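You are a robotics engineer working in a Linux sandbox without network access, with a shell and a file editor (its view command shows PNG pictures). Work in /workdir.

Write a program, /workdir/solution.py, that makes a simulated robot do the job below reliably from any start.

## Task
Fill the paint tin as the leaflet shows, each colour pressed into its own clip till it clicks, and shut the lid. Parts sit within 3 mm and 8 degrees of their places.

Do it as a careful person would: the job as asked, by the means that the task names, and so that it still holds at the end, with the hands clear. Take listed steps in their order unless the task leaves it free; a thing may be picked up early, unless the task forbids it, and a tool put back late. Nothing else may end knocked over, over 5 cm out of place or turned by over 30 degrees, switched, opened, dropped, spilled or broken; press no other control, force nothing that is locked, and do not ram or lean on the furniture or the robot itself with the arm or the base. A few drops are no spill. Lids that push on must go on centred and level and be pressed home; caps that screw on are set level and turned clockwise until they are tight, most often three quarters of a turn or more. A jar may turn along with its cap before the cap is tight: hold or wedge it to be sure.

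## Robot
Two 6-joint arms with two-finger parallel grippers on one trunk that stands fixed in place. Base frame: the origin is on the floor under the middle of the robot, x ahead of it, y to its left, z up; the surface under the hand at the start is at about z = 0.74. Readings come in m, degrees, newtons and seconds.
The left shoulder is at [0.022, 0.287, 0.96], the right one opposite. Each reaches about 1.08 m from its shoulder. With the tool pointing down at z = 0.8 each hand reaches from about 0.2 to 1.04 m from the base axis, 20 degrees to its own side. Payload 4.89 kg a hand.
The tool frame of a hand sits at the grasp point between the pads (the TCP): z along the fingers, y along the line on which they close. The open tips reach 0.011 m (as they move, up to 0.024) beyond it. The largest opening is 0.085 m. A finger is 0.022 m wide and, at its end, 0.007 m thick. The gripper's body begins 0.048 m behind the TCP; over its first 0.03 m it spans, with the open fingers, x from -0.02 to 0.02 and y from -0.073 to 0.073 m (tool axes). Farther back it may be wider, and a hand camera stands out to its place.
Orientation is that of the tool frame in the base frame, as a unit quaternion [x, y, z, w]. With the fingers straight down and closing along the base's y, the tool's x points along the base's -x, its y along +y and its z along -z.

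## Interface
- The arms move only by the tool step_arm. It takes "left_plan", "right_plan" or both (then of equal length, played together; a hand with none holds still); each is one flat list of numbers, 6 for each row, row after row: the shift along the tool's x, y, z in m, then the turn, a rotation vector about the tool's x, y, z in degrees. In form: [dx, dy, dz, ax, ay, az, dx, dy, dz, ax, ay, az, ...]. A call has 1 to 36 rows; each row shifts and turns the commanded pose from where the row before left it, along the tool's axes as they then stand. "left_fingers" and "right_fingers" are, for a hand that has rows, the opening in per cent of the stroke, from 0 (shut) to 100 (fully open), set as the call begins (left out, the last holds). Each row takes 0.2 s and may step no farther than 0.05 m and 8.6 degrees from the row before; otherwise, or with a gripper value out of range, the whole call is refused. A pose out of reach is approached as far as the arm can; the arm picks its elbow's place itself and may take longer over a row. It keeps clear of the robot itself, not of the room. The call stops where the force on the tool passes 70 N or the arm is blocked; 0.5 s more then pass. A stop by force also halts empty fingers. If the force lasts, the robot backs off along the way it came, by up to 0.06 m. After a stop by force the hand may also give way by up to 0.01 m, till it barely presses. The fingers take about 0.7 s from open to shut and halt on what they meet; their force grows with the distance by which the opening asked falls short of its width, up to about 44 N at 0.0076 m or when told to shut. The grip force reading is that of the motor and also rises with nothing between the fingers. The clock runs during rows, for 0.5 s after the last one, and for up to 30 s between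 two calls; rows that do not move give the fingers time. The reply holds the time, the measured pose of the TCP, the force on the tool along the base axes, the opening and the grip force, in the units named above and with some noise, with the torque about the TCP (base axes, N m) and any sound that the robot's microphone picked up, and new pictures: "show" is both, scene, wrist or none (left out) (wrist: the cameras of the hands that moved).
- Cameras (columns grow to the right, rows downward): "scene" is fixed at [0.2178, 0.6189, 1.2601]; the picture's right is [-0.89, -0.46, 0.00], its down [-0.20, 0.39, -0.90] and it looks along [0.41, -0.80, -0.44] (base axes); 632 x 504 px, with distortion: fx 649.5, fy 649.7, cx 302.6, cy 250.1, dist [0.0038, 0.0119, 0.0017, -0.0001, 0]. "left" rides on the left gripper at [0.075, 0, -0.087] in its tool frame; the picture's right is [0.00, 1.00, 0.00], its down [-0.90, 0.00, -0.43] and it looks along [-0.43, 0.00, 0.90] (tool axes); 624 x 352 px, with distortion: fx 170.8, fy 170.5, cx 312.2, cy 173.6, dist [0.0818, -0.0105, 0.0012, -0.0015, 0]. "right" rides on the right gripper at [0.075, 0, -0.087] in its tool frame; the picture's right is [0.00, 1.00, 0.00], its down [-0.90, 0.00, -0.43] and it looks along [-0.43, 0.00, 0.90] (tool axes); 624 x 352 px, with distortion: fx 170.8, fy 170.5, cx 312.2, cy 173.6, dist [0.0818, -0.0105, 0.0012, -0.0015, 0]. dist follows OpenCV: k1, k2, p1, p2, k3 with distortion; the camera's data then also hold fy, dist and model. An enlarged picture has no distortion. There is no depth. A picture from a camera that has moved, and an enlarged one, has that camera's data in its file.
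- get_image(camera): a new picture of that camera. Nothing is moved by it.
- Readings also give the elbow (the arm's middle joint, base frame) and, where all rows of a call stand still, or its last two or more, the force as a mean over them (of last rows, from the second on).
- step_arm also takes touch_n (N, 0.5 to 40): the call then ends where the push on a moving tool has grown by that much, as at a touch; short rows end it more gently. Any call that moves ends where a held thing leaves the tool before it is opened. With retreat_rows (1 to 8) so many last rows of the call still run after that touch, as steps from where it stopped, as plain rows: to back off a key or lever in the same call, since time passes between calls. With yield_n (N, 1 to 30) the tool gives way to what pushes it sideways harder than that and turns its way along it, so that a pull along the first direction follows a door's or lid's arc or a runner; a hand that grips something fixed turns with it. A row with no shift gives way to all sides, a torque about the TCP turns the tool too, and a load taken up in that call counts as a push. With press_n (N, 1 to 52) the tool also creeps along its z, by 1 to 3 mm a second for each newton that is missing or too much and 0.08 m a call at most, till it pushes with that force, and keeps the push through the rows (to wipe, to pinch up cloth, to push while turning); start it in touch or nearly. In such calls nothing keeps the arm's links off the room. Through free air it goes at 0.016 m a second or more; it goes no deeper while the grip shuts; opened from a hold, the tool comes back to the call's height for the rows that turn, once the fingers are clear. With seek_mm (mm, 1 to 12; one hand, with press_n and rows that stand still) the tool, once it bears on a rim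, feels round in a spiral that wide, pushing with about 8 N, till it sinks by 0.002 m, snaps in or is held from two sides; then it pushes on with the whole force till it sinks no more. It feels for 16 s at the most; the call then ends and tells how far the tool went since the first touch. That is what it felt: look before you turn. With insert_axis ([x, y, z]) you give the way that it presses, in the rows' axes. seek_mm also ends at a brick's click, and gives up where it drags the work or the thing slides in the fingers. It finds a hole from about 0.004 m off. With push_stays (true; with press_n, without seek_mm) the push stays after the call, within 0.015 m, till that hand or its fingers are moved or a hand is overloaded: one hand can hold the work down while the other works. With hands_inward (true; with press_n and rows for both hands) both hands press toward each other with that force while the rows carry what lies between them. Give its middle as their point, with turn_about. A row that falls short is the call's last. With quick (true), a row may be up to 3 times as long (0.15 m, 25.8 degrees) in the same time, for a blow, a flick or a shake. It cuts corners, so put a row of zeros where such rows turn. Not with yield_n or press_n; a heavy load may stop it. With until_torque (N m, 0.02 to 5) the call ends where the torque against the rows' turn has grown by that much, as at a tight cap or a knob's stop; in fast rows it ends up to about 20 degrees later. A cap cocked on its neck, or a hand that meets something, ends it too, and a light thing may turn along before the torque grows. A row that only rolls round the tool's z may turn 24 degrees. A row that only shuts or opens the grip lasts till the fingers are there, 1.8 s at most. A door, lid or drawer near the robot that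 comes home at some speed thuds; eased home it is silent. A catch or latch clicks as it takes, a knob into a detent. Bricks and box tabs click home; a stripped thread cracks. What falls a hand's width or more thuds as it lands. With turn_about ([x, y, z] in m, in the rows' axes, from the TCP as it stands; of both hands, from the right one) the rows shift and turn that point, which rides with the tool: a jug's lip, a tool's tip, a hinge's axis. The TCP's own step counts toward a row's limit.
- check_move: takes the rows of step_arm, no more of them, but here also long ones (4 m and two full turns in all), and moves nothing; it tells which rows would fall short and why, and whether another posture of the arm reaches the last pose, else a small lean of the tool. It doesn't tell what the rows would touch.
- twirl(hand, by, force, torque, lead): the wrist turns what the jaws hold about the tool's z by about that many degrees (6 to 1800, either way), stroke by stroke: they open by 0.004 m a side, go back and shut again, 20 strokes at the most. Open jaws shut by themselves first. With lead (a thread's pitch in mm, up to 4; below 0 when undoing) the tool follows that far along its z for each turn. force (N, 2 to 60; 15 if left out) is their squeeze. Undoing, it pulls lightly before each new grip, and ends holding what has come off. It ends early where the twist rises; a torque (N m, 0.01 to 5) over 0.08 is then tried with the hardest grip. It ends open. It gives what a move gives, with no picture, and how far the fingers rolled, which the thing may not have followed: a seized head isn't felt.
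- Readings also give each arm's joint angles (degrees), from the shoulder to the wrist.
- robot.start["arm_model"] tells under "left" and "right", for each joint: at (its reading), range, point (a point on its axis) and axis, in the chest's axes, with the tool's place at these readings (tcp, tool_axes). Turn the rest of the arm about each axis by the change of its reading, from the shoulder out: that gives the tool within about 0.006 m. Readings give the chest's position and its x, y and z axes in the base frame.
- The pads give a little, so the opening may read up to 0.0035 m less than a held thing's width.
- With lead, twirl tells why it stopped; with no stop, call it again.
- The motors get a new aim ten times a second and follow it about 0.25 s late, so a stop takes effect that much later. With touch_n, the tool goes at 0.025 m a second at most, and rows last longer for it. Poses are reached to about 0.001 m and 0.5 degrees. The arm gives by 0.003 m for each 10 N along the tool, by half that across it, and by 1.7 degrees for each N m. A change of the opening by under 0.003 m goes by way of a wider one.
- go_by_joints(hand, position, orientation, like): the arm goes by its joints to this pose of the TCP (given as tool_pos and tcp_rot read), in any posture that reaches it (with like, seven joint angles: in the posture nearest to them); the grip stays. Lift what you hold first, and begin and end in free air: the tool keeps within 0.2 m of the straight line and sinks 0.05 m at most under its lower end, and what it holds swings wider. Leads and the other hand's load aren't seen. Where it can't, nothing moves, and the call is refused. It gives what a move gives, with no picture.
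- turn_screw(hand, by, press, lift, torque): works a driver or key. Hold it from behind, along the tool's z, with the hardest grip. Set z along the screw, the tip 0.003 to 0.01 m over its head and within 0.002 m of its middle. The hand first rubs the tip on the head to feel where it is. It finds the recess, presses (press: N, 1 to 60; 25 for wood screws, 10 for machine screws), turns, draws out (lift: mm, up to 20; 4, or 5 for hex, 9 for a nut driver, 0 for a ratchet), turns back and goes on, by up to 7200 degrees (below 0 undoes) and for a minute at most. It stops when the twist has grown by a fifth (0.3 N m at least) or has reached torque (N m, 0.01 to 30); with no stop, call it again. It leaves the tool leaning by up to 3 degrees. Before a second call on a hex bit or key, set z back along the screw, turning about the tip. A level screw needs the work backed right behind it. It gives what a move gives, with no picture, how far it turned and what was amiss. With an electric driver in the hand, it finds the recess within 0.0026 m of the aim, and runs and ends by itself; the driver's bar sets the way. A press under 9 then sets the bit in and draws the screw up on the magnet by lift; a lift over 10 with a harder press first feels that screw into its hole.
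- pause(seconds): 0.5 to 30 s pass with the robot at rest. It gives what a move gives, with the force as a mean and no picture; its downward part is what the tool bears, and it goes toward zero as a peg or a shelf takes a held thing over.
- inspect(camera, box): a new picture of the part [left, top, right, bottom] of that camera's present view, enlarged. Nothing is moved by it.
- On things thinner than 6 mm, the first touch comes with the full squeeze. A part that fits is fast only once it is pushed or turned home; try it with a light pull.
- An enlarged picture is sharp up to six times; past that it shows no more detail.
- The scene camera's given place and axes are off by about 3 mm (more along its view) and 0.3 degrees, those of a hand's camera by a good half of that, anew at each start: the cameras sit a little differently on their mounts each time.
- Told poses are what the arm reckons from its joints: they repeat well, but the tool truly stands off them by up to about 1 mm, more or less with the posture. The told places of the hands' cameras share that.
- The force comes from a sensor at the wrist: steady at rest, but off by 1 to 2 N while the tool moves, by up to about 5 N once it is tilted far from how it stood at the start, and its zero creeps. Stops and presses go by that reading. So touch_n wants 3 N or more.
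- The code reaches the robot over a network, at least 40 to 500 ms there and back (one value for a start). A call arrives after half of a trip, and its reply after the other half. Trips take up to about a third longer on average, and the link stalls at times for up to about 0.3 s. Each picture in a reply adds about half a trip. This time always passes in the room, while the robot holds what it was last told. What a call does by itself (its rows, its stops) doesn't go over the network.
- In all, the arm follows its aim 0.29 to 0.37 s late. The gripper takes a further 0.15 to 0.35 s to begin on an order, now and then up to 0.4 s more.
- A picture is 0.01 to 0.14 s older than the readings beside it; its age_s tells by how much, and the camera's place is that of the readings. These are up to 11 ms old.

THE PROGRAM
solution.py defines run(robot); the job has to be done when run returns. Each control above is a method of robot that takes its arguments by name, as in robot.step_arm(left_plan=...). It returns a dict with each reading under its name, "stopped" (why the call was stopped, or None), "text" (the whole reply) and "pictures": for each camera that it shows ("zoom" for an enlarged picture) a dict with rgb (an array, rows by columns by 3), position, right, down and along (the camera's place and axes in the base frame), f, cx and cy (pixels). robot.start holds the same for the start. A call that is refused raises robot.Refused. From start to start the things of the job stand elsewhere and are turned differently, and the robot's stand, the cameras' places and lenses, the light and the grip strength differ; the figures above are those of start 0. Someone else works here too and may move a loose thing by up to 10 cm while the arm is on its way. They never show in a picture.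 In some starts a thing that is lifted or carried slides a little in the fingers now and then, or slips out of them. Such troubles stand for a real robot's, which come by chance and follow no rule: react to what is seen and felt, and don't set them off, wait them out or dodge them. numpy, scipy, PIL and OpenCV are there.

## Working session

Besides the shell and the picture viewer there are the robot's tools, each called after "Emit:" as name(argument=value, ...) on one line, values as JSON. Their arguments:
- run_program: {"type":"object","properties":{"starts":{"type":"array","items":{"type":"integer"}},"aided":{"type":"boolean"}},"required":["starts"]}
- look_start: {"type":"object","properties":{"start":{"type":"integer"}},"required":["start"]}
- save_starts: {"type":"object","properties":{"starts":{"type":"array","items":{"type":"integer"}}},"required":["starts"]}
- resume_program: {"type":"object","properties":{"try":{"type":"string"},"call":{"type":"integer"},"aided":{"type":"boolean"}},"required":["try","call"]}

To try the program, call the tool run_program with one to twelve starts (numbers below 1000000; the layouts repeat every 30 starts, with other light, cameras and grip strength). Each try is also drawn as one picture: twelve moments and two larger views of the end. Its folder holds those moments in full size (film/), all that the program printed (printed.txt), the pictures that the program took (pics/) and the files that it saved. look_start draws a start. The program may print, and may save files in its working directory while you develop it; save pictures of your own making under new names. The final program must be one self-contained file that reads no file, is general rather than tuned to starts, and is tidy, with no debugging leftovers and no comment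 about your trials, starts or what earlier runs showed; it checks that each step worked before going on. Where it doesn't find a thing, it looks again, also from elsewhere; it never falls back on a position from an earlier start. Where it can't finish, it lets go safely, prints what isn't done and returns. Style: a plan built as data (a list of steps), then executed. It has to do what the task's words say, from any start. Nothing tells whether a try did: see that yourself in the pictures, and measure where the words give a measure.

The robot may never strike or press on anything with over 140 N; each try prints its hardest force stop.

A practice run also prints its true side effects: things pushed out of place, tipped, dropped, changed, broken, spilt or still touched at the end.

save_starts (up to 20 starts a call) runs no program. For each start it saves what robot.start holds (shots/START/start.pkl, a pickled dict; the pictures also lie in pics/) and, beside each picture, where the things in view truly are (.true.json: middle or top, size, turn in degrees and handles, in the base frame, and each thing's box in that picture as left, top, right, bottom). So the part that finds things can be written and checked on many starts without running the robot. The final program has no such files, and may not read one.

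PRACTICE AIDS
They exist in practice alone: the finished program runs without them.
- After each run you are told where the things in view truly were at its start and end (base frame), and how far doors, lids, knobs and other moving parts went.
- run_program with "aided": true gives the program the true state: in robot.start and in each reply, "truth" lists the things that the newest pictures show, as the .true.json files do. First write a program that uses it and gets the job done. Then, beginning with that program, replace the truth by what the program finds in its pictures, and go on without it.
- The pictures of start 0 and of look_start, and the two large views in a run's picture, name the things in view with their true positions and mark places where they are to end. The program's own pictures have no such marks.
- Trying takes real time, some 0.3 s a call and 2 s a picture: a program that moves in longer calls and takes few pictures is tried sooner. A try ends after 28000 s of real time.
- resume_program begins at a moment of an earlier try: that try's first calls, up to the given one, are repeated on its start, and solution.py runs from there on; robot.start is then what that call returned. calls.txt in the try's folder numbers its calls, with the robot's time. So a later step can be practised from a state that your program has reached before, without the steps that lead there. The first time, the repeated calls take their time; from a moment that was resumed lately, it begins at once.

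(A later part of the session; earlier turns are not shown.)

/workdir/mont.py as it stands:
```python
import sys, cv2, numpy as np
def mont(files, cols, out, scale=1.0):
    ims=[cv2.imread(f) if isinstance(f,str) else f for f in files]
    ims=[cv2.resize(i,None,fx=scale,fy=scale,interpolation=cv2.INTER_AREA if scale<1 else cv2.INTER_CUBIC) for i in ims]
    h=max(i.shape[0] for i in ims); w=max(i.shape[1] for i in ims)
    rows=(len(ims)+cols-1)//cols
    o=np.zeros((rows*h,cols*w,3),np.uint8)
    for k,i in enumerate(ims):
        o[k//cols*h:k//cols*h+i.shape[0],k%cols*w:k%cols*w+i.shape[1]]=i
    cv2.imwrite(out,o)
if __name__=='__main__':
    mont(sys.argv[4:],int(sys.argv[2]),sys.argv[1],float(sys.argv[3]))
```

```bash
cd /workdir && cat src/c_hands.py src/d_bench.py
```

```text
# ---------------------------------------------------------------- hands

FLIP = tilt(about_y=180)  # fingers down, the camera looking toward +x
PLATES = np.array([[0, 0, 1, 11], [1, 0, 0, 0], [0, 1, 0, 0], [0, 0, 0, 1.0]])
STROKE = 85.0
ROLL_LIMIT = 166.0
MAX_ROWS = 36


class Trouble(Exception):
    """Something did not go as planned."""


def tip_reach(opening):
    """How far the finger tips stand beyond the TCP; they swing on links."""
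    return np.sqrt(57.15 ** 2 - (opening / 2 - 4.9) ** 2) - 32.8


def gripper_spheres(opening):
    """The gripper with its camera as rows of x, y, z and radius in the tool frame."""
    tip, pad = tip_reach(opening), opening / 2
    low, knuckle = np.array([pad + 27, tip - 49]), np.array([min(57.5 + 0.3 * pad, 63), -64 - 0.5 * pad])
    finger = [[x, pad + y, tip - z, 1] for x in (-10, -3.5, 3.5, 10) for y in (1, 6.5) for z in (1, 10)]
    finger += [[x, pad + 9, tip - z, 5] for x in (-4, 4) for z in (10, 20, 32)]
    finger += [[x, *(low + t * (knuckle - low)), 7] for x in (-10, 0, 10) for t in np.linspace(0, 1, 6)]
    finger += [[x, 13 + t * (pad - 5.5), -78 + t * (tip + 36), 7] for x in (-14, 14) for t in (0, 0.5, 1)]
    body = [[25 * np.cos(a), 25 * np.sin(a), -108, 14] for a in np.arange(10) * np.pi / 5]
    body += [[0, 0, -135, 40], [0, 0, -175, 44], [0, 0, -242, 60], [82, 0, -98, 21], [55, 0, -113, 9]]
    body += [[-45, y, z, 14] for y in (-9, 9) for z in (-92, -110)]
    return np.vstack([finger, np.multiply(finger, [1, -1, 1, 1]), body])


def finger_outline(opening):
    """The grey plates of the fingers, in PLATES, a frame on their side toward the camera."""
    pad, end = opening / 2, tip_reach(opening) - 3
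    rows = [[side * (pad + y), end - z, depth, side, 0, ALWAYS, 0, EITHER] for side in (-1, 1)
            for y, depth in ((0, -22), (1.47, 0), (6.51, 0)) for z in range(5, 32, 2)]
    rows += [[side * (pad + y), end - z, 0, 0, 1, ALWAYS, 0, change] for side in (-1, 1)
             for y in np.linspace(2.9, 5.1, 6) for z, change in ((0, BRIGHTER), (34.1, EITHER))]
    return np.array(rows)


class Link:
    """Calls the robot, and keeps its latest readings and what it heard."""

    def __init__(self, robot):
        self.robot = robot
        self.readings = dict(robot.start)
        self.sounds = []

    def call(self, control, **arguments):
        try:
            reply = getattr(self.robot, control)(**arguments)
        except self.robot.Refused as refusal:
            raise Trouble(f'{control} was refused: {refusal}') from refusal
        self.readings.update(reply)
        self.sounds += [line for line in reply['text'].splitlines() if line.startswith('heard')]
        return reply

    def heard(self, *words):
        return any(word in sound for sound in self.sounds for word in words)


class Hand:
    """One arm with its gripper and camera."""

    def __init__(self, link, name):
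        self.link, self.name = link, name
        start = link.robot.start
        self.aim = self.tool = self.told_tool()
        self.wide = View(start['pictures'][name])
        self.camera = inverse(self.tool) @ self.wide.told
        self.mount = np.eye(4)
        self.calibrated = False
        model = start['arm_model'][name]
        points, across = 1000 * np.array(model['point']), np.array(model['axis'][1])
        in_plane = points - np.outer(points @ across, across)
        along = np.array(model['tool_axes'][2])
        from_wrist = 1000 * np.array(model['tcp']) - points[5]
        self.shoulder = points[0] + 1000 * np.array(start['chest position'])
        self.side_offset = (points[5] - points[0]) @ across
        self.stretch = np.linalg.norm(np.diff(in_plane[[0, 3, 4]], axis=0), axis=1).sum()
        self.tool_length = from_wrist @ along
        self.wrist_link = np.linalg.norm(from_wrist - self.tool_length * along)

    def told_tool(self):
        frame = pose(*1000 * np.array(self.link.readings[self.name + '_tool_pos']))
        frame[:3, :3] = Rotation.from_quat(self.link.readings[self.name + '_tcp_rot']).as_matrix()
        return frame

    @property
    def opening(self):
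        return 1000 * self.link.readings[self.name + '_opening']

    def posture(self, tools):
        """For a stack of tool poses: spare reach, pan, wrist roll and the wrist's two joints."""
        wrist = tools[:, :3, 3] - self.tool_length * tools[:, :3, 2]
        x, y, _ = (wrist - self.shoulder).T
        radius = np.hypot(x, y)
        pan = np.arctan2(y, x) - np.arcsin(np.clip(self.side_offset / radius, -1, 1))
        across = np.c_[-np.sin(pan), np.cos(pan), np.zeros(len(pan))]
        ahead = np.cross(tools[:, :3, 2], across)
        ahead /= np.linalg.norm(ahead, axis=1)[:, None]
        second = wrist - self.wrist_link * ahead
        first = second - self.side_offset * across
        roll = np.arctan2(-(ahead * tools[:, :3, 1]).sum(1), -(ahead * tools[:, :3, 0]).sum(1))
        spare = np.minimum(self.stretch - np.linalg.norm(first - self.shoulder, axis=1), radius - 290)
        return spare, np.degrees(pan), np.degrees(roll), np.stack([first, second], 1)

    def spare_reach(self, tools):
        """The least reach left over at these poses; below zero where one can't be taken."""
        spare, _, roll, _ = self.posture(np.array(tools))
        return spare.min() - 3 if abs(roll).max() < ROLL_LIMIT else -1.0

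    def clearances(self, tools, spheres, boxes):
        tools = np.array(tools)
        centres = np.einsum('nij,kj->nki', tools[:, :3, :3], spheres[:, :3]) + tools[:, None, :3, 3]
        centres = np.concatenate([centres, self.posture(tools)[3]], axis=1)
        return (box_distances(boxes, centres) - np.r_[spheres[:, 3], 68, 68]).min(1)

    def coordinates(self, tool):
        """Position, yaw and leans of a pose, the yaw unwound as the wrist has to turn."""
        yaw, pitch, bank = Rotation.from_matrix((tool @ FLIP)[:3, :3]).as_euler('ZYX', degrees=True)
        _, pan, roll, _ = self.posture(tool[None])
        return np.r_[tool[:3, 3], pan + roll + wrap(yaw - pan - roll), pitch, bank]

    def between(self, first, second, step, turn, eased=False):
        """The poses on the straight way from one pose to another, without the first."""
        start = self.coordinates(first)
        change = self.coordinates(second) - start
        count = max(np.linalg.norm(change[:3]) / step, abs(change[3:]).sum() / turn)
        shares = np.linspace(0, 1, int(count * (np.pi / 2 if eased else 1)) + 2)[1:]
        values = start + ((1 - np.cos(np.pi * shares)) / 2 if eased else shares)[:, None] * change
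        tools = np.tile(np.eye(4), (len(values), 1, 1))
        tools[:, :3, :3] = Rotation.from_euler('ZYX', values[:, 3:], degrees=True).as_matrix()
        tools[:, :3, 3] = values[:, :3]
        return tools @ FLIP

    def move(self, *targets, step=45.0, opening=None, still=0, touch=None, bearing=False):
        """Go through the targets, and return why the arm stopped short, if it did."""
        path = [self.aim]
        for target in targets:
            path.extend(self.between(path[-1], target, step, 8.4, eased=touch is None))
        path.extend([path[-1]] * max(still, 0 if targets else 1))
        for begin in range(0, len(path) - 1, MAX_ROWS):
            piece = path[begin:begin + MAX_ROWS + 1]
            rows = np.array([untwist(inverse(a) @ b) for a, b in zip(piece, piece[1:])])
            rows[:, :3] /= 1000
            arguments = {self.name + '_plan': rows.round(7).ravel().tolist()}
            if opening is not None and begin == 0:
                arguments[self.name + '_fingers'] = float(np.clip(100 * opening / STROKE, 0, 100))
            if touch is not None:
                arguments['touch_n'] = touch
            stopped = self.link.call('step_arm', **arguments)['stopped']
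            self.track(piece, stopped, bearing)
            if stopped:
                return stopped
        return None

    def track(self, piece, stopped, bearing):
        """Rows build on the commanded pose, which no reading tells; keep an estimate of it."""
        self.aim, self.tool = piece[-1], self.told_tool()
        error = untwist(inverse(self.aim) @ self.tool)
        if stopped or not bearing:
            far_off = stopped or abs(error).max() > 2.5
            self.aim = self.aim @ twist(error * (1.0 if far_off else 0.4))

    def look(self, points):
        """An enlarged picture that holds these points of the room."""
        pixels = self.wide.project(np.asarray(points), self.tool @ self.camera)
        size = self.wide.size
        span = np.clip(pixels.max(0) - pixels.min(0), size / 6, size)
        corner = np.clip((pixels.max(0) + pixels.min(0) - span) / 2, 0, size - span)
        return self.enlarge([*corner, *(corner + span)])

    def overview(self):
        """An enlarged picture of all that lies before the finger tips."""
        (x, y), f = self.wide.middle, self.wide.focal[0]
        return self.enlarge([x - f, max(y - f, 0), x + f, y + 0.12 * f])

    def enlarge(self, box):
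        reply = self.link.call('inspect', camera=self.name, box=[int(value) for value in box])
        view = View(reply['pictures']['zoom'], self.mount)
        self.tool = view.told @ inverse(self.camera)
        return view

    def calibrate(self):
        """Learn how the camera sits on its mount from where it sees the open fingers."""
        view = self.look(apply(self.tool, list(product((-16, 16), (-55, 55), (-32, 18)))))
        outline, plates = finger_outline(self.opening), self.tool @ PLATES
        fits = [fit_outline(view, search_outline(view, plates @ pose(z=depth), outline, 7, 0), outline,
                            (0, 1, 2), reaches=(0.9, 0.6, 0.4)) for depth in (-3, -1.5, 0, 1.5, 3)]
        match = max(fits, key=Match.share)
        tips = match_outline(view, match.frame, outline[outline[:, 7] == BRIGHTER], 0.8, ())
        if match.share() > 0.65 and tips.share(0.5) > 0.7:
            self.mount = inverse(view.told) @ plates @ inverse(match.frame) @ view.frame
            self.calibrated = True

    def finger_boxes(self):
        """What the gripper hides from its own camera."""
        pad, tip = self.opening / 2, tip_reach(self.opening)
        pieces = [(pad + 4.2, tip - 19, (11.5, 4, 20)), (pad + 10, tip - 22, (9, 6, 18)),
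                  (pad + 18, tip - 65, (18, 22, 26)), (20, -110, (30, 20, 40))]
        return [(self.tool @ pose(0, side * y, z), np.array(half)) for y, z, half in pieces for side in (-1, 1)]

    def route(self, goal, spheres, boxes, detours, climb_cost):
        """The cheapest free way to a pose, as a list of poses, by way of any of the detours."""
        nodes = [self.aim, goal] + [node for node in detours if self.spare_reach([node]) > 0]
        room = self.clearances(nodes, spheres, boxes)
        places = np.array([self.coordinates(node) for node in nodes])
        lengths = np.linalg.norm((places[:, None] - places) * [1, 1, 1, 0.7, 2, 2], axis=2)
        heights = places[:, 2] - places[:, 2].min()
        costs = 40 + lengths * (1 + climb_cost * (heights[:, None] + heights) / 200)

        def free(first, second):
            tools = self.between(nodes[first], nodes[second], 9.0, 5.0)
            margin = min(8.0, room[0] - 1 if first == 0 else 8.0, room[1] - 1 if second == 1 else 8.0)
            return self.spare_reach(tools) > -0.9 and self.clearances(tools, spheres, boxes).min() > margin

        queue, reached = [(0.0, 0.0, [0])], set(np.flatnonzero(room[2:] < 8) + 2)
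        while queue:
            _, cost, path = heapq.heappop(queue)
            if path[-1] in reached or (len(path) > 1 and not free(*path[-2:])):
                continue
            if path[-1] == 1:
                return [nodes[index] for index in path[1:]]
            reached.add(path[-1])
            for index in set(range(len(nodes))) - reached:
                further = cost + costs[path[-1], index]
                heapq.heappush(queue, (further + lengths[index, 1], further, path + [index]))
        raise Trouble(f'the {self.name} hand finds no free way')


# ---------------------------------------------------------------- what is known, and what follows from it

HOVER = pose(z=-45)  # from a grasp back to where the hand looks at the part
CARRY_HEIGHT = 32.0
GRIP_MARGIN = 10.0
LID_GAP = 34.0  # the opening with which the fingers straddle the lid


@dataclass
class Grasp:
    part: Part
    hand: Hand
    hold: np.ndarray  # the tool in the part's frame
    width: float
    seat: np.ndarray = None  # where this hold can put the part, in the tin's frame
    cost: float = 0.0


def holds(kind, leans):
    """The ways to hold a kind of part: the tool's pose on it, the width between the fingers, the lean."""
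    x, y, z = kind.grip_point
    for lean, yaw in product(leans, kind.grip_yaws):
        width = 2 * kind.half[0 if yaw % 180 else 1]
        tips = pose(x, y, max(z, 1.5 + 11 * abs(np.sin(np.radians(lean)))), yaw) @ tilt(about_y=lean)
        yield tips @ FLIP @ pose(z=-tip_reach(width)), width, abs(lean)


def staging(seat):
    """Where a part waits over the tray, far enough forward for the hand to clear the lid."""
    return pose(0, min(10 - seat[1, 3], 0), CARRY_HEIGHT - seat[2, 3]) @ seat


class Bench:
    """Where everything on the table is, as far as it has been seen."""

    def __init__(self, hands):
        self.hands = hands
        self.parts = list_parts()
        self.tin = None
        self.lid_angle = LID_OPEN
        self.room = []
        self.brush_rest = []
        self.known_table = []

    def lid_boxes(self):
        lid = lid_frame(self.tin, self.lid_angle)
        return [(lid @ pose(z=6.5), np.array([94, 58, 6.5])), (lid @ pose(0, -59.5, 3), np.array([18, 3, 5]))]

    def fixed_boxes(self):
        return self.room + ([] if self.tin is None else self.lid_boxes() + [TIN.box(self.tin)])

    def place_of(self, part):
        return self.tin @ part.seat if part.seated and self.tin is not None else part.frame

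    def part_boxes(self, without=None):
        places = [(part, self.place_of(part)) for part in self.parts.values() if part is not without]
        rest = [] if without is self.parts['brush'] else self.brush_rest
        return rest + [part.kind.box(frame) for part, frame in places if frame is not None]

    def boxes(self, without=None):
        return self.fixed_boxes() + self.part_boxes(without)

    def seat_for(self, grasp):
        """The better way round to seat a part so held, fingers fore and aft of it, and what that costs."""
        options = [(None, 60.0)]
        for turn in grasp.part.kind.turns:
            seat = grasp.part.seat @ pose(yaw=turn)
            tool = seat @ grasp.hold
            tools = [self.tin @ tool, self.tin @ staging(seat) @ grasp.hold]
            if (abs(tool[1, 1]) > 0.95 and grasp.hand.spare_reach(tools) > 0
                    and grasp.hand.clearances(tools, gripper_spheres(grasp.width), self.room).min() > 8):
                camera_outside = abs(tool[0, 3] + 75 * tool[0, 0]) > 100
                options.append((seat, 20.0 * camera_outside + abs(grasp.hand.posture(np.array(tools))[2][0]) / 30))
        return min(options, key=lambda option: option[1])

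    def grasps(self, part, frame, leans):
        """The grasps of a part lying at that frame that are in reach, in the clear and in sight."""
        boxes, found = self.boxes(without=part), []
        boxes = [box for box in boxes if box_distances([box], frame[:3, 3]) < (300 if max(box[1]) > 90 else 130)]
        for (hold, width, lean), hand in product(holds(part.kind, leans), self.hands):
            tools = [frame @ hold @ pose(z=back) for back in np.linspace(0, HOVER[2, 3], 6)]
            if hand.spare_reach(tools) < 2:
                continue
            room = hand.clearances(tools, gripper_spheres(width + GRIP_MARGIN), boxes).min()
            hidden = hidden_from((tools[-1] @ hand.camera)[:3, 3], boxes, apply(frame, part.kind.outline[:, :3]))
            if room > 2.5 and hidden.mean() < 0.3:
                grasp = Grasp(part, hand, hold, width)
                grasp.seat, seat_cost = self.seat_for(grasp) if lean <= part.kind.seat_lean else (None, 60.0)
                grasp.cost = seat_cost + 3 * lean + 4 * max(10 - room, 0) + 100 * hidden.mean()
                found.append(grasp)
        return found

    def resting_place(self, grasp, near):
        """A free place on the table for a held part, from which it can be taken to its seat."""
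        kind, hand, boxes = grasp.part.kind, grasp.hand, self.boxes() + self.brush_rest
        hull = cv2.convexHull(np.float32(self.known_table))
        spots = grid(np.arange(300, 950, 25), np.arange(-550, 300, 25), TABLE).reshape(-1, 3)
        spots = [spot for spot in spots if cv2.pointPolygonTest(hull, tuple(spot[:2]), True) > 10]
        spots.sort(key=lambda spot: np.linalg.norm(spot - near[:3, 3]) + 0.7 * np.linalg.norm(spot - self.tin[:3, 3]))
        spheres = gripper_spheres(grasp.width + GRIP_MARGIN)
        spine = [[kind.middle_x + share * kind.half[0], 0, 5] for share in np.linspace(-1, 1, 5)]
        for spot, turn in product(spots, (0, 45, -45, 90, -90)):
            frame = pose(*spot, yaw_of(near) + turn)
            tools = [frame @ grasp.hold, frame @ grasp.hold @ HOVER]
            if (box_distances(boxes, apply(frame, spine)).min() > 42 and hand.spare_reach(tools) > 10
                    and hand.clearances(tools, spheres, self.fixed_boxes()).min() > 25
                    and any(onward.seat is not None and onward.hand.spare_reach([frame @ onward.hold]) > 25
                            and onward.cost < 30 for onward in self.grasps(grasp.part, frame, (0,)))):
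                return frame
        raise Trouble(f'there is no free place to set the {grasp.part.name} down')

    def viewpoints(self, cells):
        """Free poses for an overview: the hand, its pose, and which of the cells it sees from there."""
        boxes, found = self.fixed_boxes(), []
        tools = [pose(x, y, TABLE + z, yaw) @ FLIP for x, y, z, yaw in product(
            range(400, 950, 75), range(-450, 301, 75), (260, 335), (0, 90, 180, 270))]
        for hand in self.hands:
            for tool, room in zip(tools, hand.clearances(tools, gripper_spheres(STROKE), boxes)):
                if room > 25 and hand.spare_reach([tool]) > 5:
                    camera = tool @ hand.camera
                    x, y, depth = apply(inverse(camera), cells).T
                    seen = (abs(x) < 0.75 * depth) & (y > -0.85 * depth) & (y < 0.04 * depth)
                    seen[seen] = ~hidden_from(camera[:3, 3], [(box, half + 5) for box, half in boxes], cells[seen])
                    found.append((hand, tool, seen))
        return found

    def lid_way(self, angle, hands):
        """A hand, and the poses by which its front finger leads the lid's edge to that angle."""
        angles = np.linspace(self.lid_angle - 5, angle, int(abs(self.lid_angle - angle) / 2) + 2)
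        for steepest, hand, x, yaw in product((30, 40, 20, 10), hands, (-45, 45), (0, 180)):
            tools = []
            for now in angles:
                edge = apply(HINGE @ tilt(-now), [x, -LID_LENGTH, 0])
                tips = pose(*edge) @ tilt(np.clip(90 - now, 0, steepest))
                tips = tips @ pose(0, LID_GAP / 2, -np.clip(now / 2, 2, 22), yaw)
                tools.append(self.tin @ tips @ FLIP @ pose(z=-tip_reach(LID_GAP)))
            whole = [tools[0] @ HOVER, *tools, tools[-1] @ HOVER]
            if hand.spare_reach(whole) > 0 and hand.clearances(whole, gripper_spheres(LID_GAP), self.room).min() > 6:
                return hand, whole
        raise Trouble('no hand can lead the lid')
```

```bash
cd /workdir && cat src/e_job.py dev/log.py dev/r.py
```

```text
# ---------------------------------------------------------------- the job

ATTEMPTS = 8
NUDGES = [(0, 0), (0, 0), (0.9, 0), (-0.9, 0), (0, 0.9), (0, -0.9), (1.8, 0), (-1.8, 0)]


class Job:
    def __init__(self, robot):
        self.link = Link(robot)
        self.hands = [Hand(self.link, name) for name in ('right', 'left')]
        self.hand = self.hands[1]
        self.bench = Bench(self.hands)
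        self.held = None

    # ------------------------------------------------------------ getting about

    def travel(self, goal, opening=None):
        """Take the working hand to a pose; with a part in it, keep low where there is a way."""
        hand, tin = self.hand, self.bench.tin
        spheres = gripper_spheres(hand.opening)
        if self.held:
            corners = self.held.part.kind.corners(inverse(self.held.hold), 0)
            spheres = np.vstack([spheres, np.c_[corners, np.zeros(8)]])
        detours = [end @ pose(z=-back) for end in (hand.aim, goal) for back in (50, 110)]
        detours += [raised(end, TABLE + z - end[2, 3]) for end in (hand.aim, goal) for z in (190, 335)]
        if tin is not None and self.held:
            ring = apply(tin, [[x, y, 0] for x in (-180, 0, 180) for y in (-10, 200)])
            detours += [pose(x - end[0, 3], y - end[1, 3]) @ end for x, y, _ in ring for end in (hand.aim, goal)]
        way = hand.route(goal, spheres, self.bench.boxes(), detours, climb_cost=4 if self.held else 0)
        self.go(*way, step=36 if self.held else 45, still=1)
        if opening is not None and abs(opening - hand.opening) > 3.2:
            self.go(opening=opening)

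    def go(self, *targets, **manner):
        stopped = self.hand.move(*targets, **manner)
        if stopped:
            raise Trouble(f'the {self.hand.name} hand was stopped: {stopped}')

    def park(self):
        self.travel(pose(380, self.hand.shoulder[1], TABLE + 440) @ FLIP)

    def use(self, hand):
        if hand is not self.hand:
            self.park()
            self.hand = hand
        for x, y in ((430, 330), (430, 200), (520, 260)):
            if not hand.calibrated:
                self.travel(pose(x, np.copysign(y, hand.shoulder[1]), TABLE + 230) @ FLIP, STROKE)
                hand.calibrate()
        if not hand.calibrated:
            raise Trouble(f'the {hand.name} camera does not show its fingers')

    # ------------------------------------------------------------ looking

    def blinds(self, without=None):
        """What may stand between the working hand's camera and a part or the tray."""
        boxes = self.bench.room + self.bench.lid_boxes() + self.bench.part_boxes(without) + self.hand.finger_boxes()
        if self.held and self.held.part is not without:
            boxes.append(self.held.part.kind.box(self.hand.tool @ inverse(self.held.hold)))
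        return boxes

    def find_tin(self):
        """Find the tin, the leaflet that stands behind it and the wall beside the table."""
        self.use(self.hands[0])
        views = []
        for x, y, lean in ((700, -180, 0), (700, -390, -15), (700, 30, -15), (820, -180, 0), (560, -180, 0),
                           (760, -390, 0), (760, 30, 0)):
            self.travel(pose(x, y, TABLE + 350) @ tilt(about_y=lean) @ FLIP, STROKE)
            views.append(self.hand.overview())
            if self.bench.tin is None:
                self.spot_tin(views[-1])
            if self.bench.tin is not None and len(views) > 2 and self.map_room(views):
                return
        raise Trouble('the tin or the leaflet was not found')

    def spot_tin(self, view):
        for guess in spot(view, TIN.pattern, TABLE, [])[:3]:
            sighting = measure_either_way(self.hand.look(TIN.corners(guess, 15)), TIN, guess, [], reach=12)
            if sighting.good:
                self.bench.tin = sighting.frame
                return

    def map_room(self, views):
        x, y, _ = self.bench.tin[:3, 3]
        blinds = [(frame, half + 8) for frame, half in self.bench.fixed_boxes()]
        foot = straight_border(views, pose(x + 60, y, TABLE), blinds)
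        if foot is None:
            return False
        distance, ys, votes = foot
        fits = np.convolve(votes, np.ones(LEAFLET_WIDTH // 4), 'same')
        middles = ys[fits >= fits.max() - 1]
        board = pose(x + 60 + distance, y + middles.mean(), TABLE) @ tilt(about_y=30) @ pose(20, 0, 153)
        self.bench.room = [(board, np.array([20, (LEAFLET_WIDTH + np.ptp(middles)) / 2, 153]))]
        outward = pose(x, y - 200, TABLE, -90)
        wall = straight_border(views, outward, blinds + self.bench.room)
        if wall is not None:
            self.bench.room.append((outward @ pose(wall[0] + 100), np.array([100, 1000, 1000])))
        return True

    def missing(self):
        held = self.held and self.held.part
        return [part for part in self.bench.parts.values() if self.bench.place_of(part) is None and part is not held]

    def find_parts(self):
        self.use(self.hands[0])
        self.search(self.missing(), self.bench.tin[:3, 3] - [70, 0, 0], 400)
        self.bench.known_table = [frame[:2, 3] for frame, _ in self.bench.part_boxes()]

    def search(self, wanted, centre, radius):
        """Look over the table about a centre, each time from where most is left to see."""
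        cells = grid(np.arange(310, 960, 16), np.arange(-600, 330, 16), TABLE + 12).reshape(-1, 3)
        cells = cells[(box_distances(self.bench.fixed_boxes(), cells) > 14)
                      & ~hidden_from(np.array([0, centre[1], TABLE + 50]), self.bench.room, cells)]
        weights = np.exp(-(np.linalg.norm((cells - centre)[:, :2], axis=1) / radius) ** 4) + 0.002
        options = self.bench.viewpoints(cells)
        for _ in range(16):
            if not set(wanted) & set(self.missing()):
                return
            gains = [weights[seen].sum() * (1 if hand is self.hand else 0.3) * (1.7 if tool[2, 3] < TABLE + 300 else 1)
                     for hand, tool, seen in options]
            hand, tool, seen = options.pop(int(np.argmax(gains)))
            weights[seen] *= 0.02
            self.use(hand)
            self.travel(tool, STROKE)
            self.take_in(hand.overview())
        lost = [part.name for part in self.missing() if part in wanted]
        if lost:
            raise Trouble('not found: ' + ', '.join(lost))

    def take_in(self, view):
        """Look closer at whatever in an overview may be a missing part."""
        bench = self.bench
        for kind in (BLOCK, BRUSH, PAD, DIPPER):
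            if not any(part.kind is kind for part in self.missing()):
                continue
            tray = (bench.tin, np.array([96, 60, 16]))
            for guess in spot(view, kind.pattern, TABLE + kind.levels[0], bench.fixed_boxes() + [tray])[:16]:
                known = bench.part_boxes(without=bench.parts['brush'] if kind is BRUSH else None)
                if box_distances(known, guess[:3, 3]) > 8 and any(part.kind is kind for part in self.missing()):
                    self.identify(kind, guess)

    def identify(self, kind, guess):
        view, blinds = self.hand.look(kind.corners(guess, 35 if kind is BRUSH else 10)), self.bench.fixed_boxes()
        sighting = measure_either_way(view, kind, guess, blinds)
        if not sighting.good:
            return
        if kind is BLOCK:
            part = self.bench.parts[colour_name(face_colour(view, sighting.frame, blinds))]
        else:
            part = next(part for part in self.bench.parts.values() if part.kind is kind)
        if not part.seated:
            part.frame = sighting.frame
        if kind is BRUSH and not self.bench.brush_rest:
            self.bench.brush_rest = [(sighting.frame @ pose(kind.middle_x, 0, -2.4), np.array([50, 15, 7.5]))]

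    def check_tin(self, seat):
        """Measure the tray anew about a seat."""
        bench = self.bench
        ends = np.clip([seat[0, 3] - 125, seat[0, 3] + 125], -98, 98)
        view = self.hand.look(apply(bench.tin, [[x, y, 10] for x in ends for y in (-62, 62)]))
        sighting = measure(view, TIN, bench.tin, self.blinds(), 6, 1.5)
        if not sighting.good:
            raise Trouble('the tin is not where it was')
        bench.tin = sighting.frame

    def check_hold(self):
        """Measure how the held part sits between the fingers."""
        grasp, hand = self.held, self.hand
        kind, guess = grasp.part.kind, hand.tool @ inverse(grasp.hold)
        sighting = measure(hand.look(kind.corners(guess, 8)), kind, guess, hand.finger_boxes(), 5, 4)
        if not sighting.good:
            raise Trouble(f'the {grasp.part.name} does not sit in the fingers as it was taken')
        grasp.hold = inverse(sighting.frame) @ hand.tool

    # ------------------------------------------------------------ handling parts

    def choose_grasp(self, part):
        grasps = self.bench.grasps(part, part.frame, (0,))
        if not any(grasp.cost < 30 for grasp in grasps):
            grasps += self.bench.grasps(part, part.frame, (-10, 10, -20, 20, -30, 30, -40, 40))

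        def effort(grasp):
            roll = grasp.hand.posture((part.frame @ grasp.hold)[None])[2][0]
            return grasp.cost + abs(roll) / 30 + 12 * (grasp.hand is not self.hand) + 14 * (grasp.hand.name == 'left')

        return min(grasps, key=effort, default=None)

    def pick(self, grasp):
        part, hand, kind = grasp.part, grasp.hand, grasp.part.kind
        self.use(hand)
        self.travel(part.frame @ grasp.hold @ HOVER, grasp.width + GRIP_MARGIN)
        guess, part.frame = part.frame, None
        view, blinds = hand.look(kind.corners(guess, 12)), self.blinds(without=part)
        sighting = measure(view, kind, guess, blinds, 7)
        if not sighting.good:
            raise Trouble(f'the {part.name} is not where it was')
        tool = sighting.frame @ grasp.hold
        self.go(tool @ pose(z=-20), step=12)
        if not hand.move(tool, step=4, touch=6, still=1):
            hand.move(opening=max(grasp.width - kind.squeeze, 0))
        if not -5.5 < hand.opening - grasp.width < 2.5:
            self.let_go(grasp.width + GRIP_MARGIN)
            raise Trouble(f'the fingers did not close on the {part.name}')
        self.held = grasp
        grasp.hold = inverse(sighting.frame) @ hand.tool
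        self.go(hand.aim @ pose(z=-CARRY_HEIGHT), step=12)

    def let_go(self, opening, back=45):
        self.held = None
        self.hand.move(opening=opening, bearing=True)
        self.go(self.hand.aim @ pose(z=-back), step=12)

    def set_down(self):
        """Put the held part on a free place of the table, to take it anew from there."""
        grasp, hand = self.held, self.hand
        frame = self.bench.resting_place(grasp, hand.tool @ inverse(grasp.hold))
        self.travel(raised(frame, CARRY_HEIGHT) @ grasp.hold)
        self.go(raised(frame, 12) @ grasp.hold, step=10)
        hand.move(raised(frame, -6) @ grasp.hold, step=1.5, touch=4)
        self.let_go(grasp.width + GRIP_MARGIN)
        grasp.part.frame = frame

    def insert(self):
        grasp, hand, bench = self.held, self.hand, self.bench
        part, seat = grasp.part, grasp.seat
        before = pose(0, -4 if seat[1, 3] > 10 else 0, 16) @ seat
        self.travel(bench.tin @ staging(seat) @ grasp.hold)
        for x, y in NUDGES:
            self.check_hold()
            self.check_tin(seat)
            self.go(bench.tin @ before @ grasp.hold, step=12)
            home = self.press_home(bench.tin @ pose(x, y) @ seat)
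            if home:
                self.let_go(grasp.width + 3.5, back=9)
                part.seated = True
            self.go(bench.tin @ before @ grasp.hold, bench.tin @ staging(seat) @ grasp.hold, step=12, still=1)
            if home:
                return
        raise Trouble(f'the {part.name} does not go in')

    def press_home(self, frame):
        """Lower the held part into a seat; true once it is down, and for a block, has clicked."""
        grasp, hand = self.held, self.hand
        self.link.sounds.clear()
        self.go(raised(frame, 13) @ grasp.hold, step=4)
        hand.move(raised(frame, POCKET_DEPTH + 2) @ grasp.hold, step=2, touch=4, still=1)
        hand.move(raised(frame, -2.5) @ grasp.hold, step=0.7, touch=4, bearing=True)
        height = (inverse(frame) @ hand.tool @ inverse(grasp.hold))[2, 3]
        if grasp.part.kind is not BLOCK:
            return height < POCKET_DEPTH / 2
        if height < POCKET_DEPTH - 1 and not self.link.heard('snap', 'click'):
            hand.move(raised(frame, -8) @ grasp.hold, step=0.7, touch=12, bearing=True)
        return self.link.heard('snap', 'click')

    def fit(self, name):
        """Bring one part into its seat."""
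        part, bench = self.bench.parts[name], self.bench
        last_place = bench.tin if part.frame is None else part.frame
        for _ in range(ATTEMPTS):
            if part.frame is None:
                self.search([part], last_place[:3, 3], 130)
            last_place = part.frame
            grasp = self.choose_grasp(part)
            if grasp is None and bench.lid_angle > 90:
                self.swing_lid(64)
                continue
            if grasp is None:
                raise Trouble(f'no hand can get at the {name}')
            self.pick(grasp)
            if grasp.seat is None or bench.lid_angle < 90:
                self.set_down()
            else:
                self.insert()
                return
            if bench.lid_angle < 90:
                self.swing_lid(LID_OPEN)
        raise Trouble(f'the {name} could not be seated')

    # ------------------------------------------------------------ the lid

    def swing_lid(self, angle):
        hand, tools = self.bench.lid_way(angle, sorted(self.hands, key=lambda hand: hand is not self.hand))
        self.use(hand)
        self.travel(tools[0], LID_GAP)
        self.go(tools[1], step=5, touch=6)
        hand.move(*tools[2:-1], touch=8)
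        self.go(hand.aim @ HOVER, step=6)
        self.bench.lid_angle = angle + 10 if 55 < angle < self.bench.lid_angle else angle

    def shut_lid(self):
        self.swing_lid(3)
        self.bench.lid_angle = 0

    def withdraw(self):
        self.park()


PLAN = [
    ('find the tin', Job.find_tin, ()),
    ('find the parts', Job.find_parts, ()),
    *((f'press the {colour} block into its clip', Job.fit, (colour,)) for colour in COLOURS),
    *((f'put the {name} in its place', Job.fit, (name,)) for name in ('dipper', 'pad', 'brush')),
    ('shut the lid', Job.shut_lid, ()),
]


def run(robot):
    job = Job(robot)
    for index, (_, action, arguments) in enumerate(PLAN):
        try:
            action(job, *arguments)
        except Trouble as trouble:
            print(f'Stopped: {trouble}. Not done: ' + '; '.join(step[0] for step in PLAN[index:]) + '.')
            break
    job.withdraw()


# ---- development logging (not part of the final program)
import time as _time, functools as _ft, pickle as _pk, traceback as _tb
np.set_printoptions(precision=2,suppress=True,linewidth=200)
_S={'n':0,'t':0,'pic':0}
_F=[None]
def _log(*a):
    if _F[0] is None: _F[0]=open('log.txt','w')
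    print('%4d %6.1f'%(_S['n'],_S['t']),*a,file=_F[0],flush=True)
def _p(f): return None if f is None else np.r_[f[:3,3],yaw_of(f),lean_of(f)]
_call=Link.call
def _c(self,control,**kw):
    r=_call(self,control,**kw); _S['n']+=1; _S['t']=r.get('time',_S['t'])
    h=[l for l in r['text'].splitlines() if l.startswith('heard')]
    if r.get('stopped') or h:
        n='right' if 'right_plan' in kw else 'left'
        _log('   ',control,'stopped:',str(r.get('stopped'))[:70],h,np.array(r.get(n+'_tool_pos'))*1000,r.get(n+'_force'),r.get(n+'_opening'))
    return r
Link.call=_c
_enl=Hand.enlarge
def _e(self,box):
    v=_enl(self,box); v.n=_S['n']; pic=dict(self.link.readings['pictures']['zoom'])
    pic['rgb']=cv2.imencode('.png',pic['rgb'])[1]
    _pk.dump(dict(pic=pic,mount=self.mount,tool=self.tool,opening=self.opening),open('p%04d.pkl'%v.n,'wb')); return v
Hand.enlarge=_e
_KN=lambda k:{id(BLOCK):'block',id(PAD):'pad',id(DIPPER):'dipper',id(BRUSH):'brush',id(TIN):'tin'}.get(id(k),'?')
_meas=measure
def measure(view,kind,guess,boxes,*a,**k):
    m=_meas(view,kind,guess,boxes,*a,**k)
    who=(["?"]+[f.name for f in _tb.extract_stack()[:-1] if hasattr(Job,f.name)])[-1]
    with open('meas.pkl','ab') as f: _pk.dump(dict(n=view.n,kind=_KN(kind),guess=guess,boxes=boxes,a=a,k=k,frame=m.frame,share=min(m.shares),who=who),f)
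    _log('    measure',who,_KN(kind),'q',np.array(m.shares),_p(m.frame),'d',untwist(inverse(guess)@m.frame))
    if who=='check_hold': _log('       free',untwist(inverse(guess)@_meas(view,kind,m.frame,boxes,1,1,FREE).frame),'level',untwist(inverse(guess)@_meas(view,kind,m.frame,boxes,1,1,LEVEL).frame)[:3])
    return m
_fc=face_colour
def face_colour(view,frame,*a):
    c=_fc(view,frame,*a); _log('    colour',c,colour_name(c),frame[:2,3]); return c
_cal=Hand.calibrate
def _cl(self):
    _cal(self); _log('calibrate',self.name,self.calibrated,untwist(self.camera@self.mount@inverse(self.camera))[:3])
Hand.calibrate=_cl
def _wrap(name):
    f=getattr(Job,name)
    @_ft.wraps(f)
    def g(self,*a,**k):
        d=[(x.part.name,x.hand.name,x.width,'lean %.0f'%lean_of(x.hold),x.seat is not None,round(x.cost)) if isinstance(x,Grasp) else x.name if isinstance(x,Part) else x for x in a if isinstance(x,(str,int,float,Grasp,Part))]
        _log(name,*d,'cpu %.0f'%_time.process_time())
        try: r=f(self,*a,**k)
        except Trouble as e:
            if not getattr(e,'seen',0): _log('TROUBLE',name,e); print('%d T %s: %s'%(_S['n'],name,str(e)[:90])); e.seen=1
            raise
        if name=='calibrate': _log('  mount',untwist(self.hand.mount),_p(self.bench.tin))
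        if name=='map_room': _log('  room',[(f[:3,3],h) for f,h in self.bench.room])
        if name=='pick': _log('  opening',self.hand.opening)
        if name=='press_home' and self.held: _log('  home',r,untwist(inverse(a[0])@self.hand.tool@inverse(self.held.hold)))
        return r
    setattr(Job,name,g)
for _n in 'find_tin map_room calibrate search pick set_down insert press_home fit swing_lid shut_lid park check_seated check_all check_lid'.split():
    if hasattr(Job,_n): _wrap(_n)
PLAN=[(a,getattr(Job,b.__name__),c) for a,b,c in PLAN]
import sys,pickle,glob; sys.path.insert(0,'/workdir'); sys.path.insert(0,'/workdir/dev')
from final import *
from lay import truth
from mont import mont
np.set_printoptions(precision=2,suppress=True,linewidth=200)
K=dict(block=BLOCK,pad=PAD,dipper=DIPPER,brush=BRUSH,tin=TIN)
def rd(run): return sorted(glob.glob('/workdir/runs/%s'%run)+glob.glob('/workdir/runs/%s_*'%run))[-1]
def V(run,n):
    d=pickle.load(open(rd(run)+'/p%04d.pkl'%n,'rb')); p=dict(d['pic']); p['rgb']=cv2.imdecode(p['rgb'],1)
    v=View(p,d['mount']); v.tool=d['tool']; v.opening=d['opening']; v.n=n; v.mount=d['mount']; v.age=p['age_s']; return v
def M(run):
    out=[]
    with open(rd(run)+'/meas.pkl','rb') as f:
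        while True:
            try: out.append(pickle.load(f))
            except EOFError: return out
def P(f): return np.r_[f[:3,3],yaw_of(f),lean_of(f)]
def draw(v,m=None,txt=''):
    im=np.ascontiguousarray(v.rgb[:,:,::-1].astype(np.uint8))
    if m is not None and len(m.points):
        lim=max(0.7,0.3/v.pixel_size(m.frame[:3,3]))
        for (u,w),e in zip(v.project(apply(m.frame,m.points)),m.errors(m.frame)):
            cv2.circle(im,(int(round(u)),int(round(w))),1,(0,255,0) if abs(e)<lim else (0,0,255),-1)
    im=np.ascontiguousarray(im[::-1,::-1]); cv2.putText(im,'%d %s'%(v.n,txt),(3,14),0,0.5,(0,255,255),1); return im
if __name__=='__main__':
    run=sys.argv[1]; ms=M(run); ims=[]
    for n in map(int,sys.argv[4:]):
        v=V(run,n); c=[m for m in ms if m['n']==n]
        if c:
            m=max(c,key=lambda m:m['share']); ims.append(draw(v,match_outline(v,m['frame'],K[m['kind']].outline,0.35,m['boxes']),'%s %s %.2f'%(m['who'],m['kind'],m['share'])))
        else: ims.append(draw(v))
    mont(ims,int(sys.argv[2]),'/workdir/v/a.png',float(sys.argv[3]))
```

```bash
cd /workdir && ls runs runs/013_start0 && cut -c1-260 runs/013_start0/calls.txt | tail -30; cat runs/013_start0/printed.txt | head -40
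```

```text
runs:
003_start0
004_start0
005_start0
006_start0
007_start0
008_start3
009_start3
010_start14
010_start23
010_start25
010_start28
010_start3
010_start9
011_start0
012_start0
012_start31
012_start52
013_start0

runs/013_start0:
calls.txt
film
film.png
log.txt
meas.pkl
p0003.pkl
p0005.pkl
p0006.pkl
p0008.pkl
p0010.pkl
p0012.pkl
p0013.pkl
p0014.pkl
p0015.pkl
p0016.pkl
p0017.pkl
p0018.pkl
p0019.pkl
p0020.pkl
p0021.pkl
p0023.pkl
p0024.pkl
p0025.pkl
p0026.pkl
p0027.pkl
p0029.pkl
p0030.pkl
p0031.pkl
p0034.pkl
p0040.pkl
p0041.pkl
p0051.pkl
pics
printed.txt
solution.py
28 50.3 s step_arm
29 50.6 s inspect
30 52.2 s inspect
31 53.4 s inspect
32 61.0 s step_arm
33 62.8 s step_arm
34 63.1 s inspect
35 65.2 s step_arm
36 67.4 s step_arm
37 69.0 s step_arm
38 71.0 s step_arm
39 74.8 s step_arm
40 75.2 s inspect
41 75.8 s inspect
42 77.7 s step_arm
43 79.1 s step_arm
44 81.1 s step_arm
45 84.7 s step_arm
46 86.5 s step_arm
47 87.9 s step_arm
48 90.1 s step_arm
49 92.8 s step_arm
50 94.2 s step_arm
51 94.6 s inspect
52 96.6 s step_arm
53 99.0 s step_arm
54 100.8 s step_arm
55 102.4 s step_arm
56 104.6 s step_arm
57 111.2 s step_arm
56 T pick: the fingers did not close on the orange
Stopped: the fingers did not close on the orange. Not done: press the orange block into its clip; press the red block into its clip; press the pink block into its clip; press the purple block into its clip; press the blue block into its clip; press the teal block into its clip; press the green block into its clip; press the tan block into its clip; press the brown block into its clip; press the grey block into its clip; press the black block into its clip; put the dipper in its place; put the pad in its place; put the brush in its place; shut the lid.
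```

View /workdir/runs/013_start0/film.png

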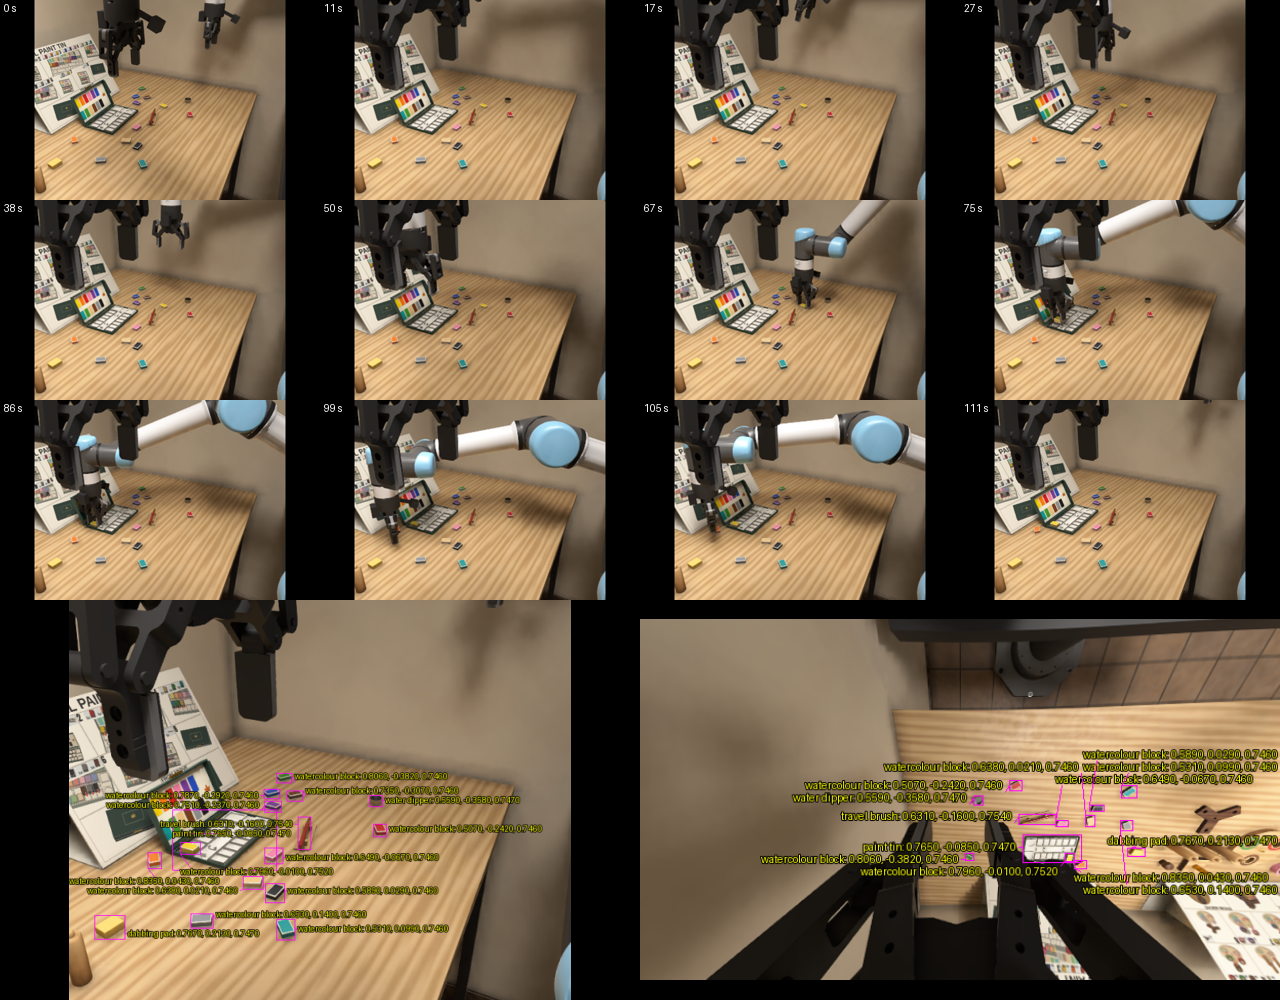

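View /workdir/start0/pics/000_scene.png

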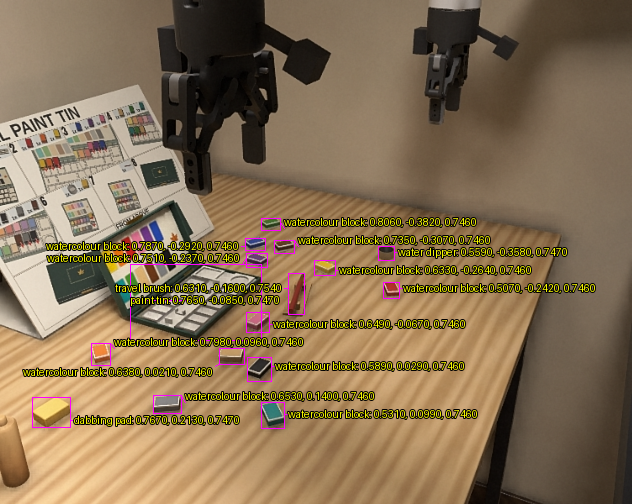

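```bash
cd /workdir && ls runs/013_start0/film && python - <<'E'
import cv2,glob,numpy as np
fs=sorted(glob.glob('runs/013_start0/film/*'))
ims=[cv2.resize(cv2.imread(f)[240:420,0:240],None,fx=2,fy=2) for f in fs[8:12]]
cv2.imwrite('v/a.png',np.vstack([np.hstack(ims[:2]),np.hstack(ims[2:])]))
E
```

```text
00_0s.png
01_11s.png
02_17s.png
03_27s.png
04_38s.png
05_50s.png
06_67s.png
07_75s.png
08_86s.png
09_99s.png
10_105s.png
11_111s.png
```

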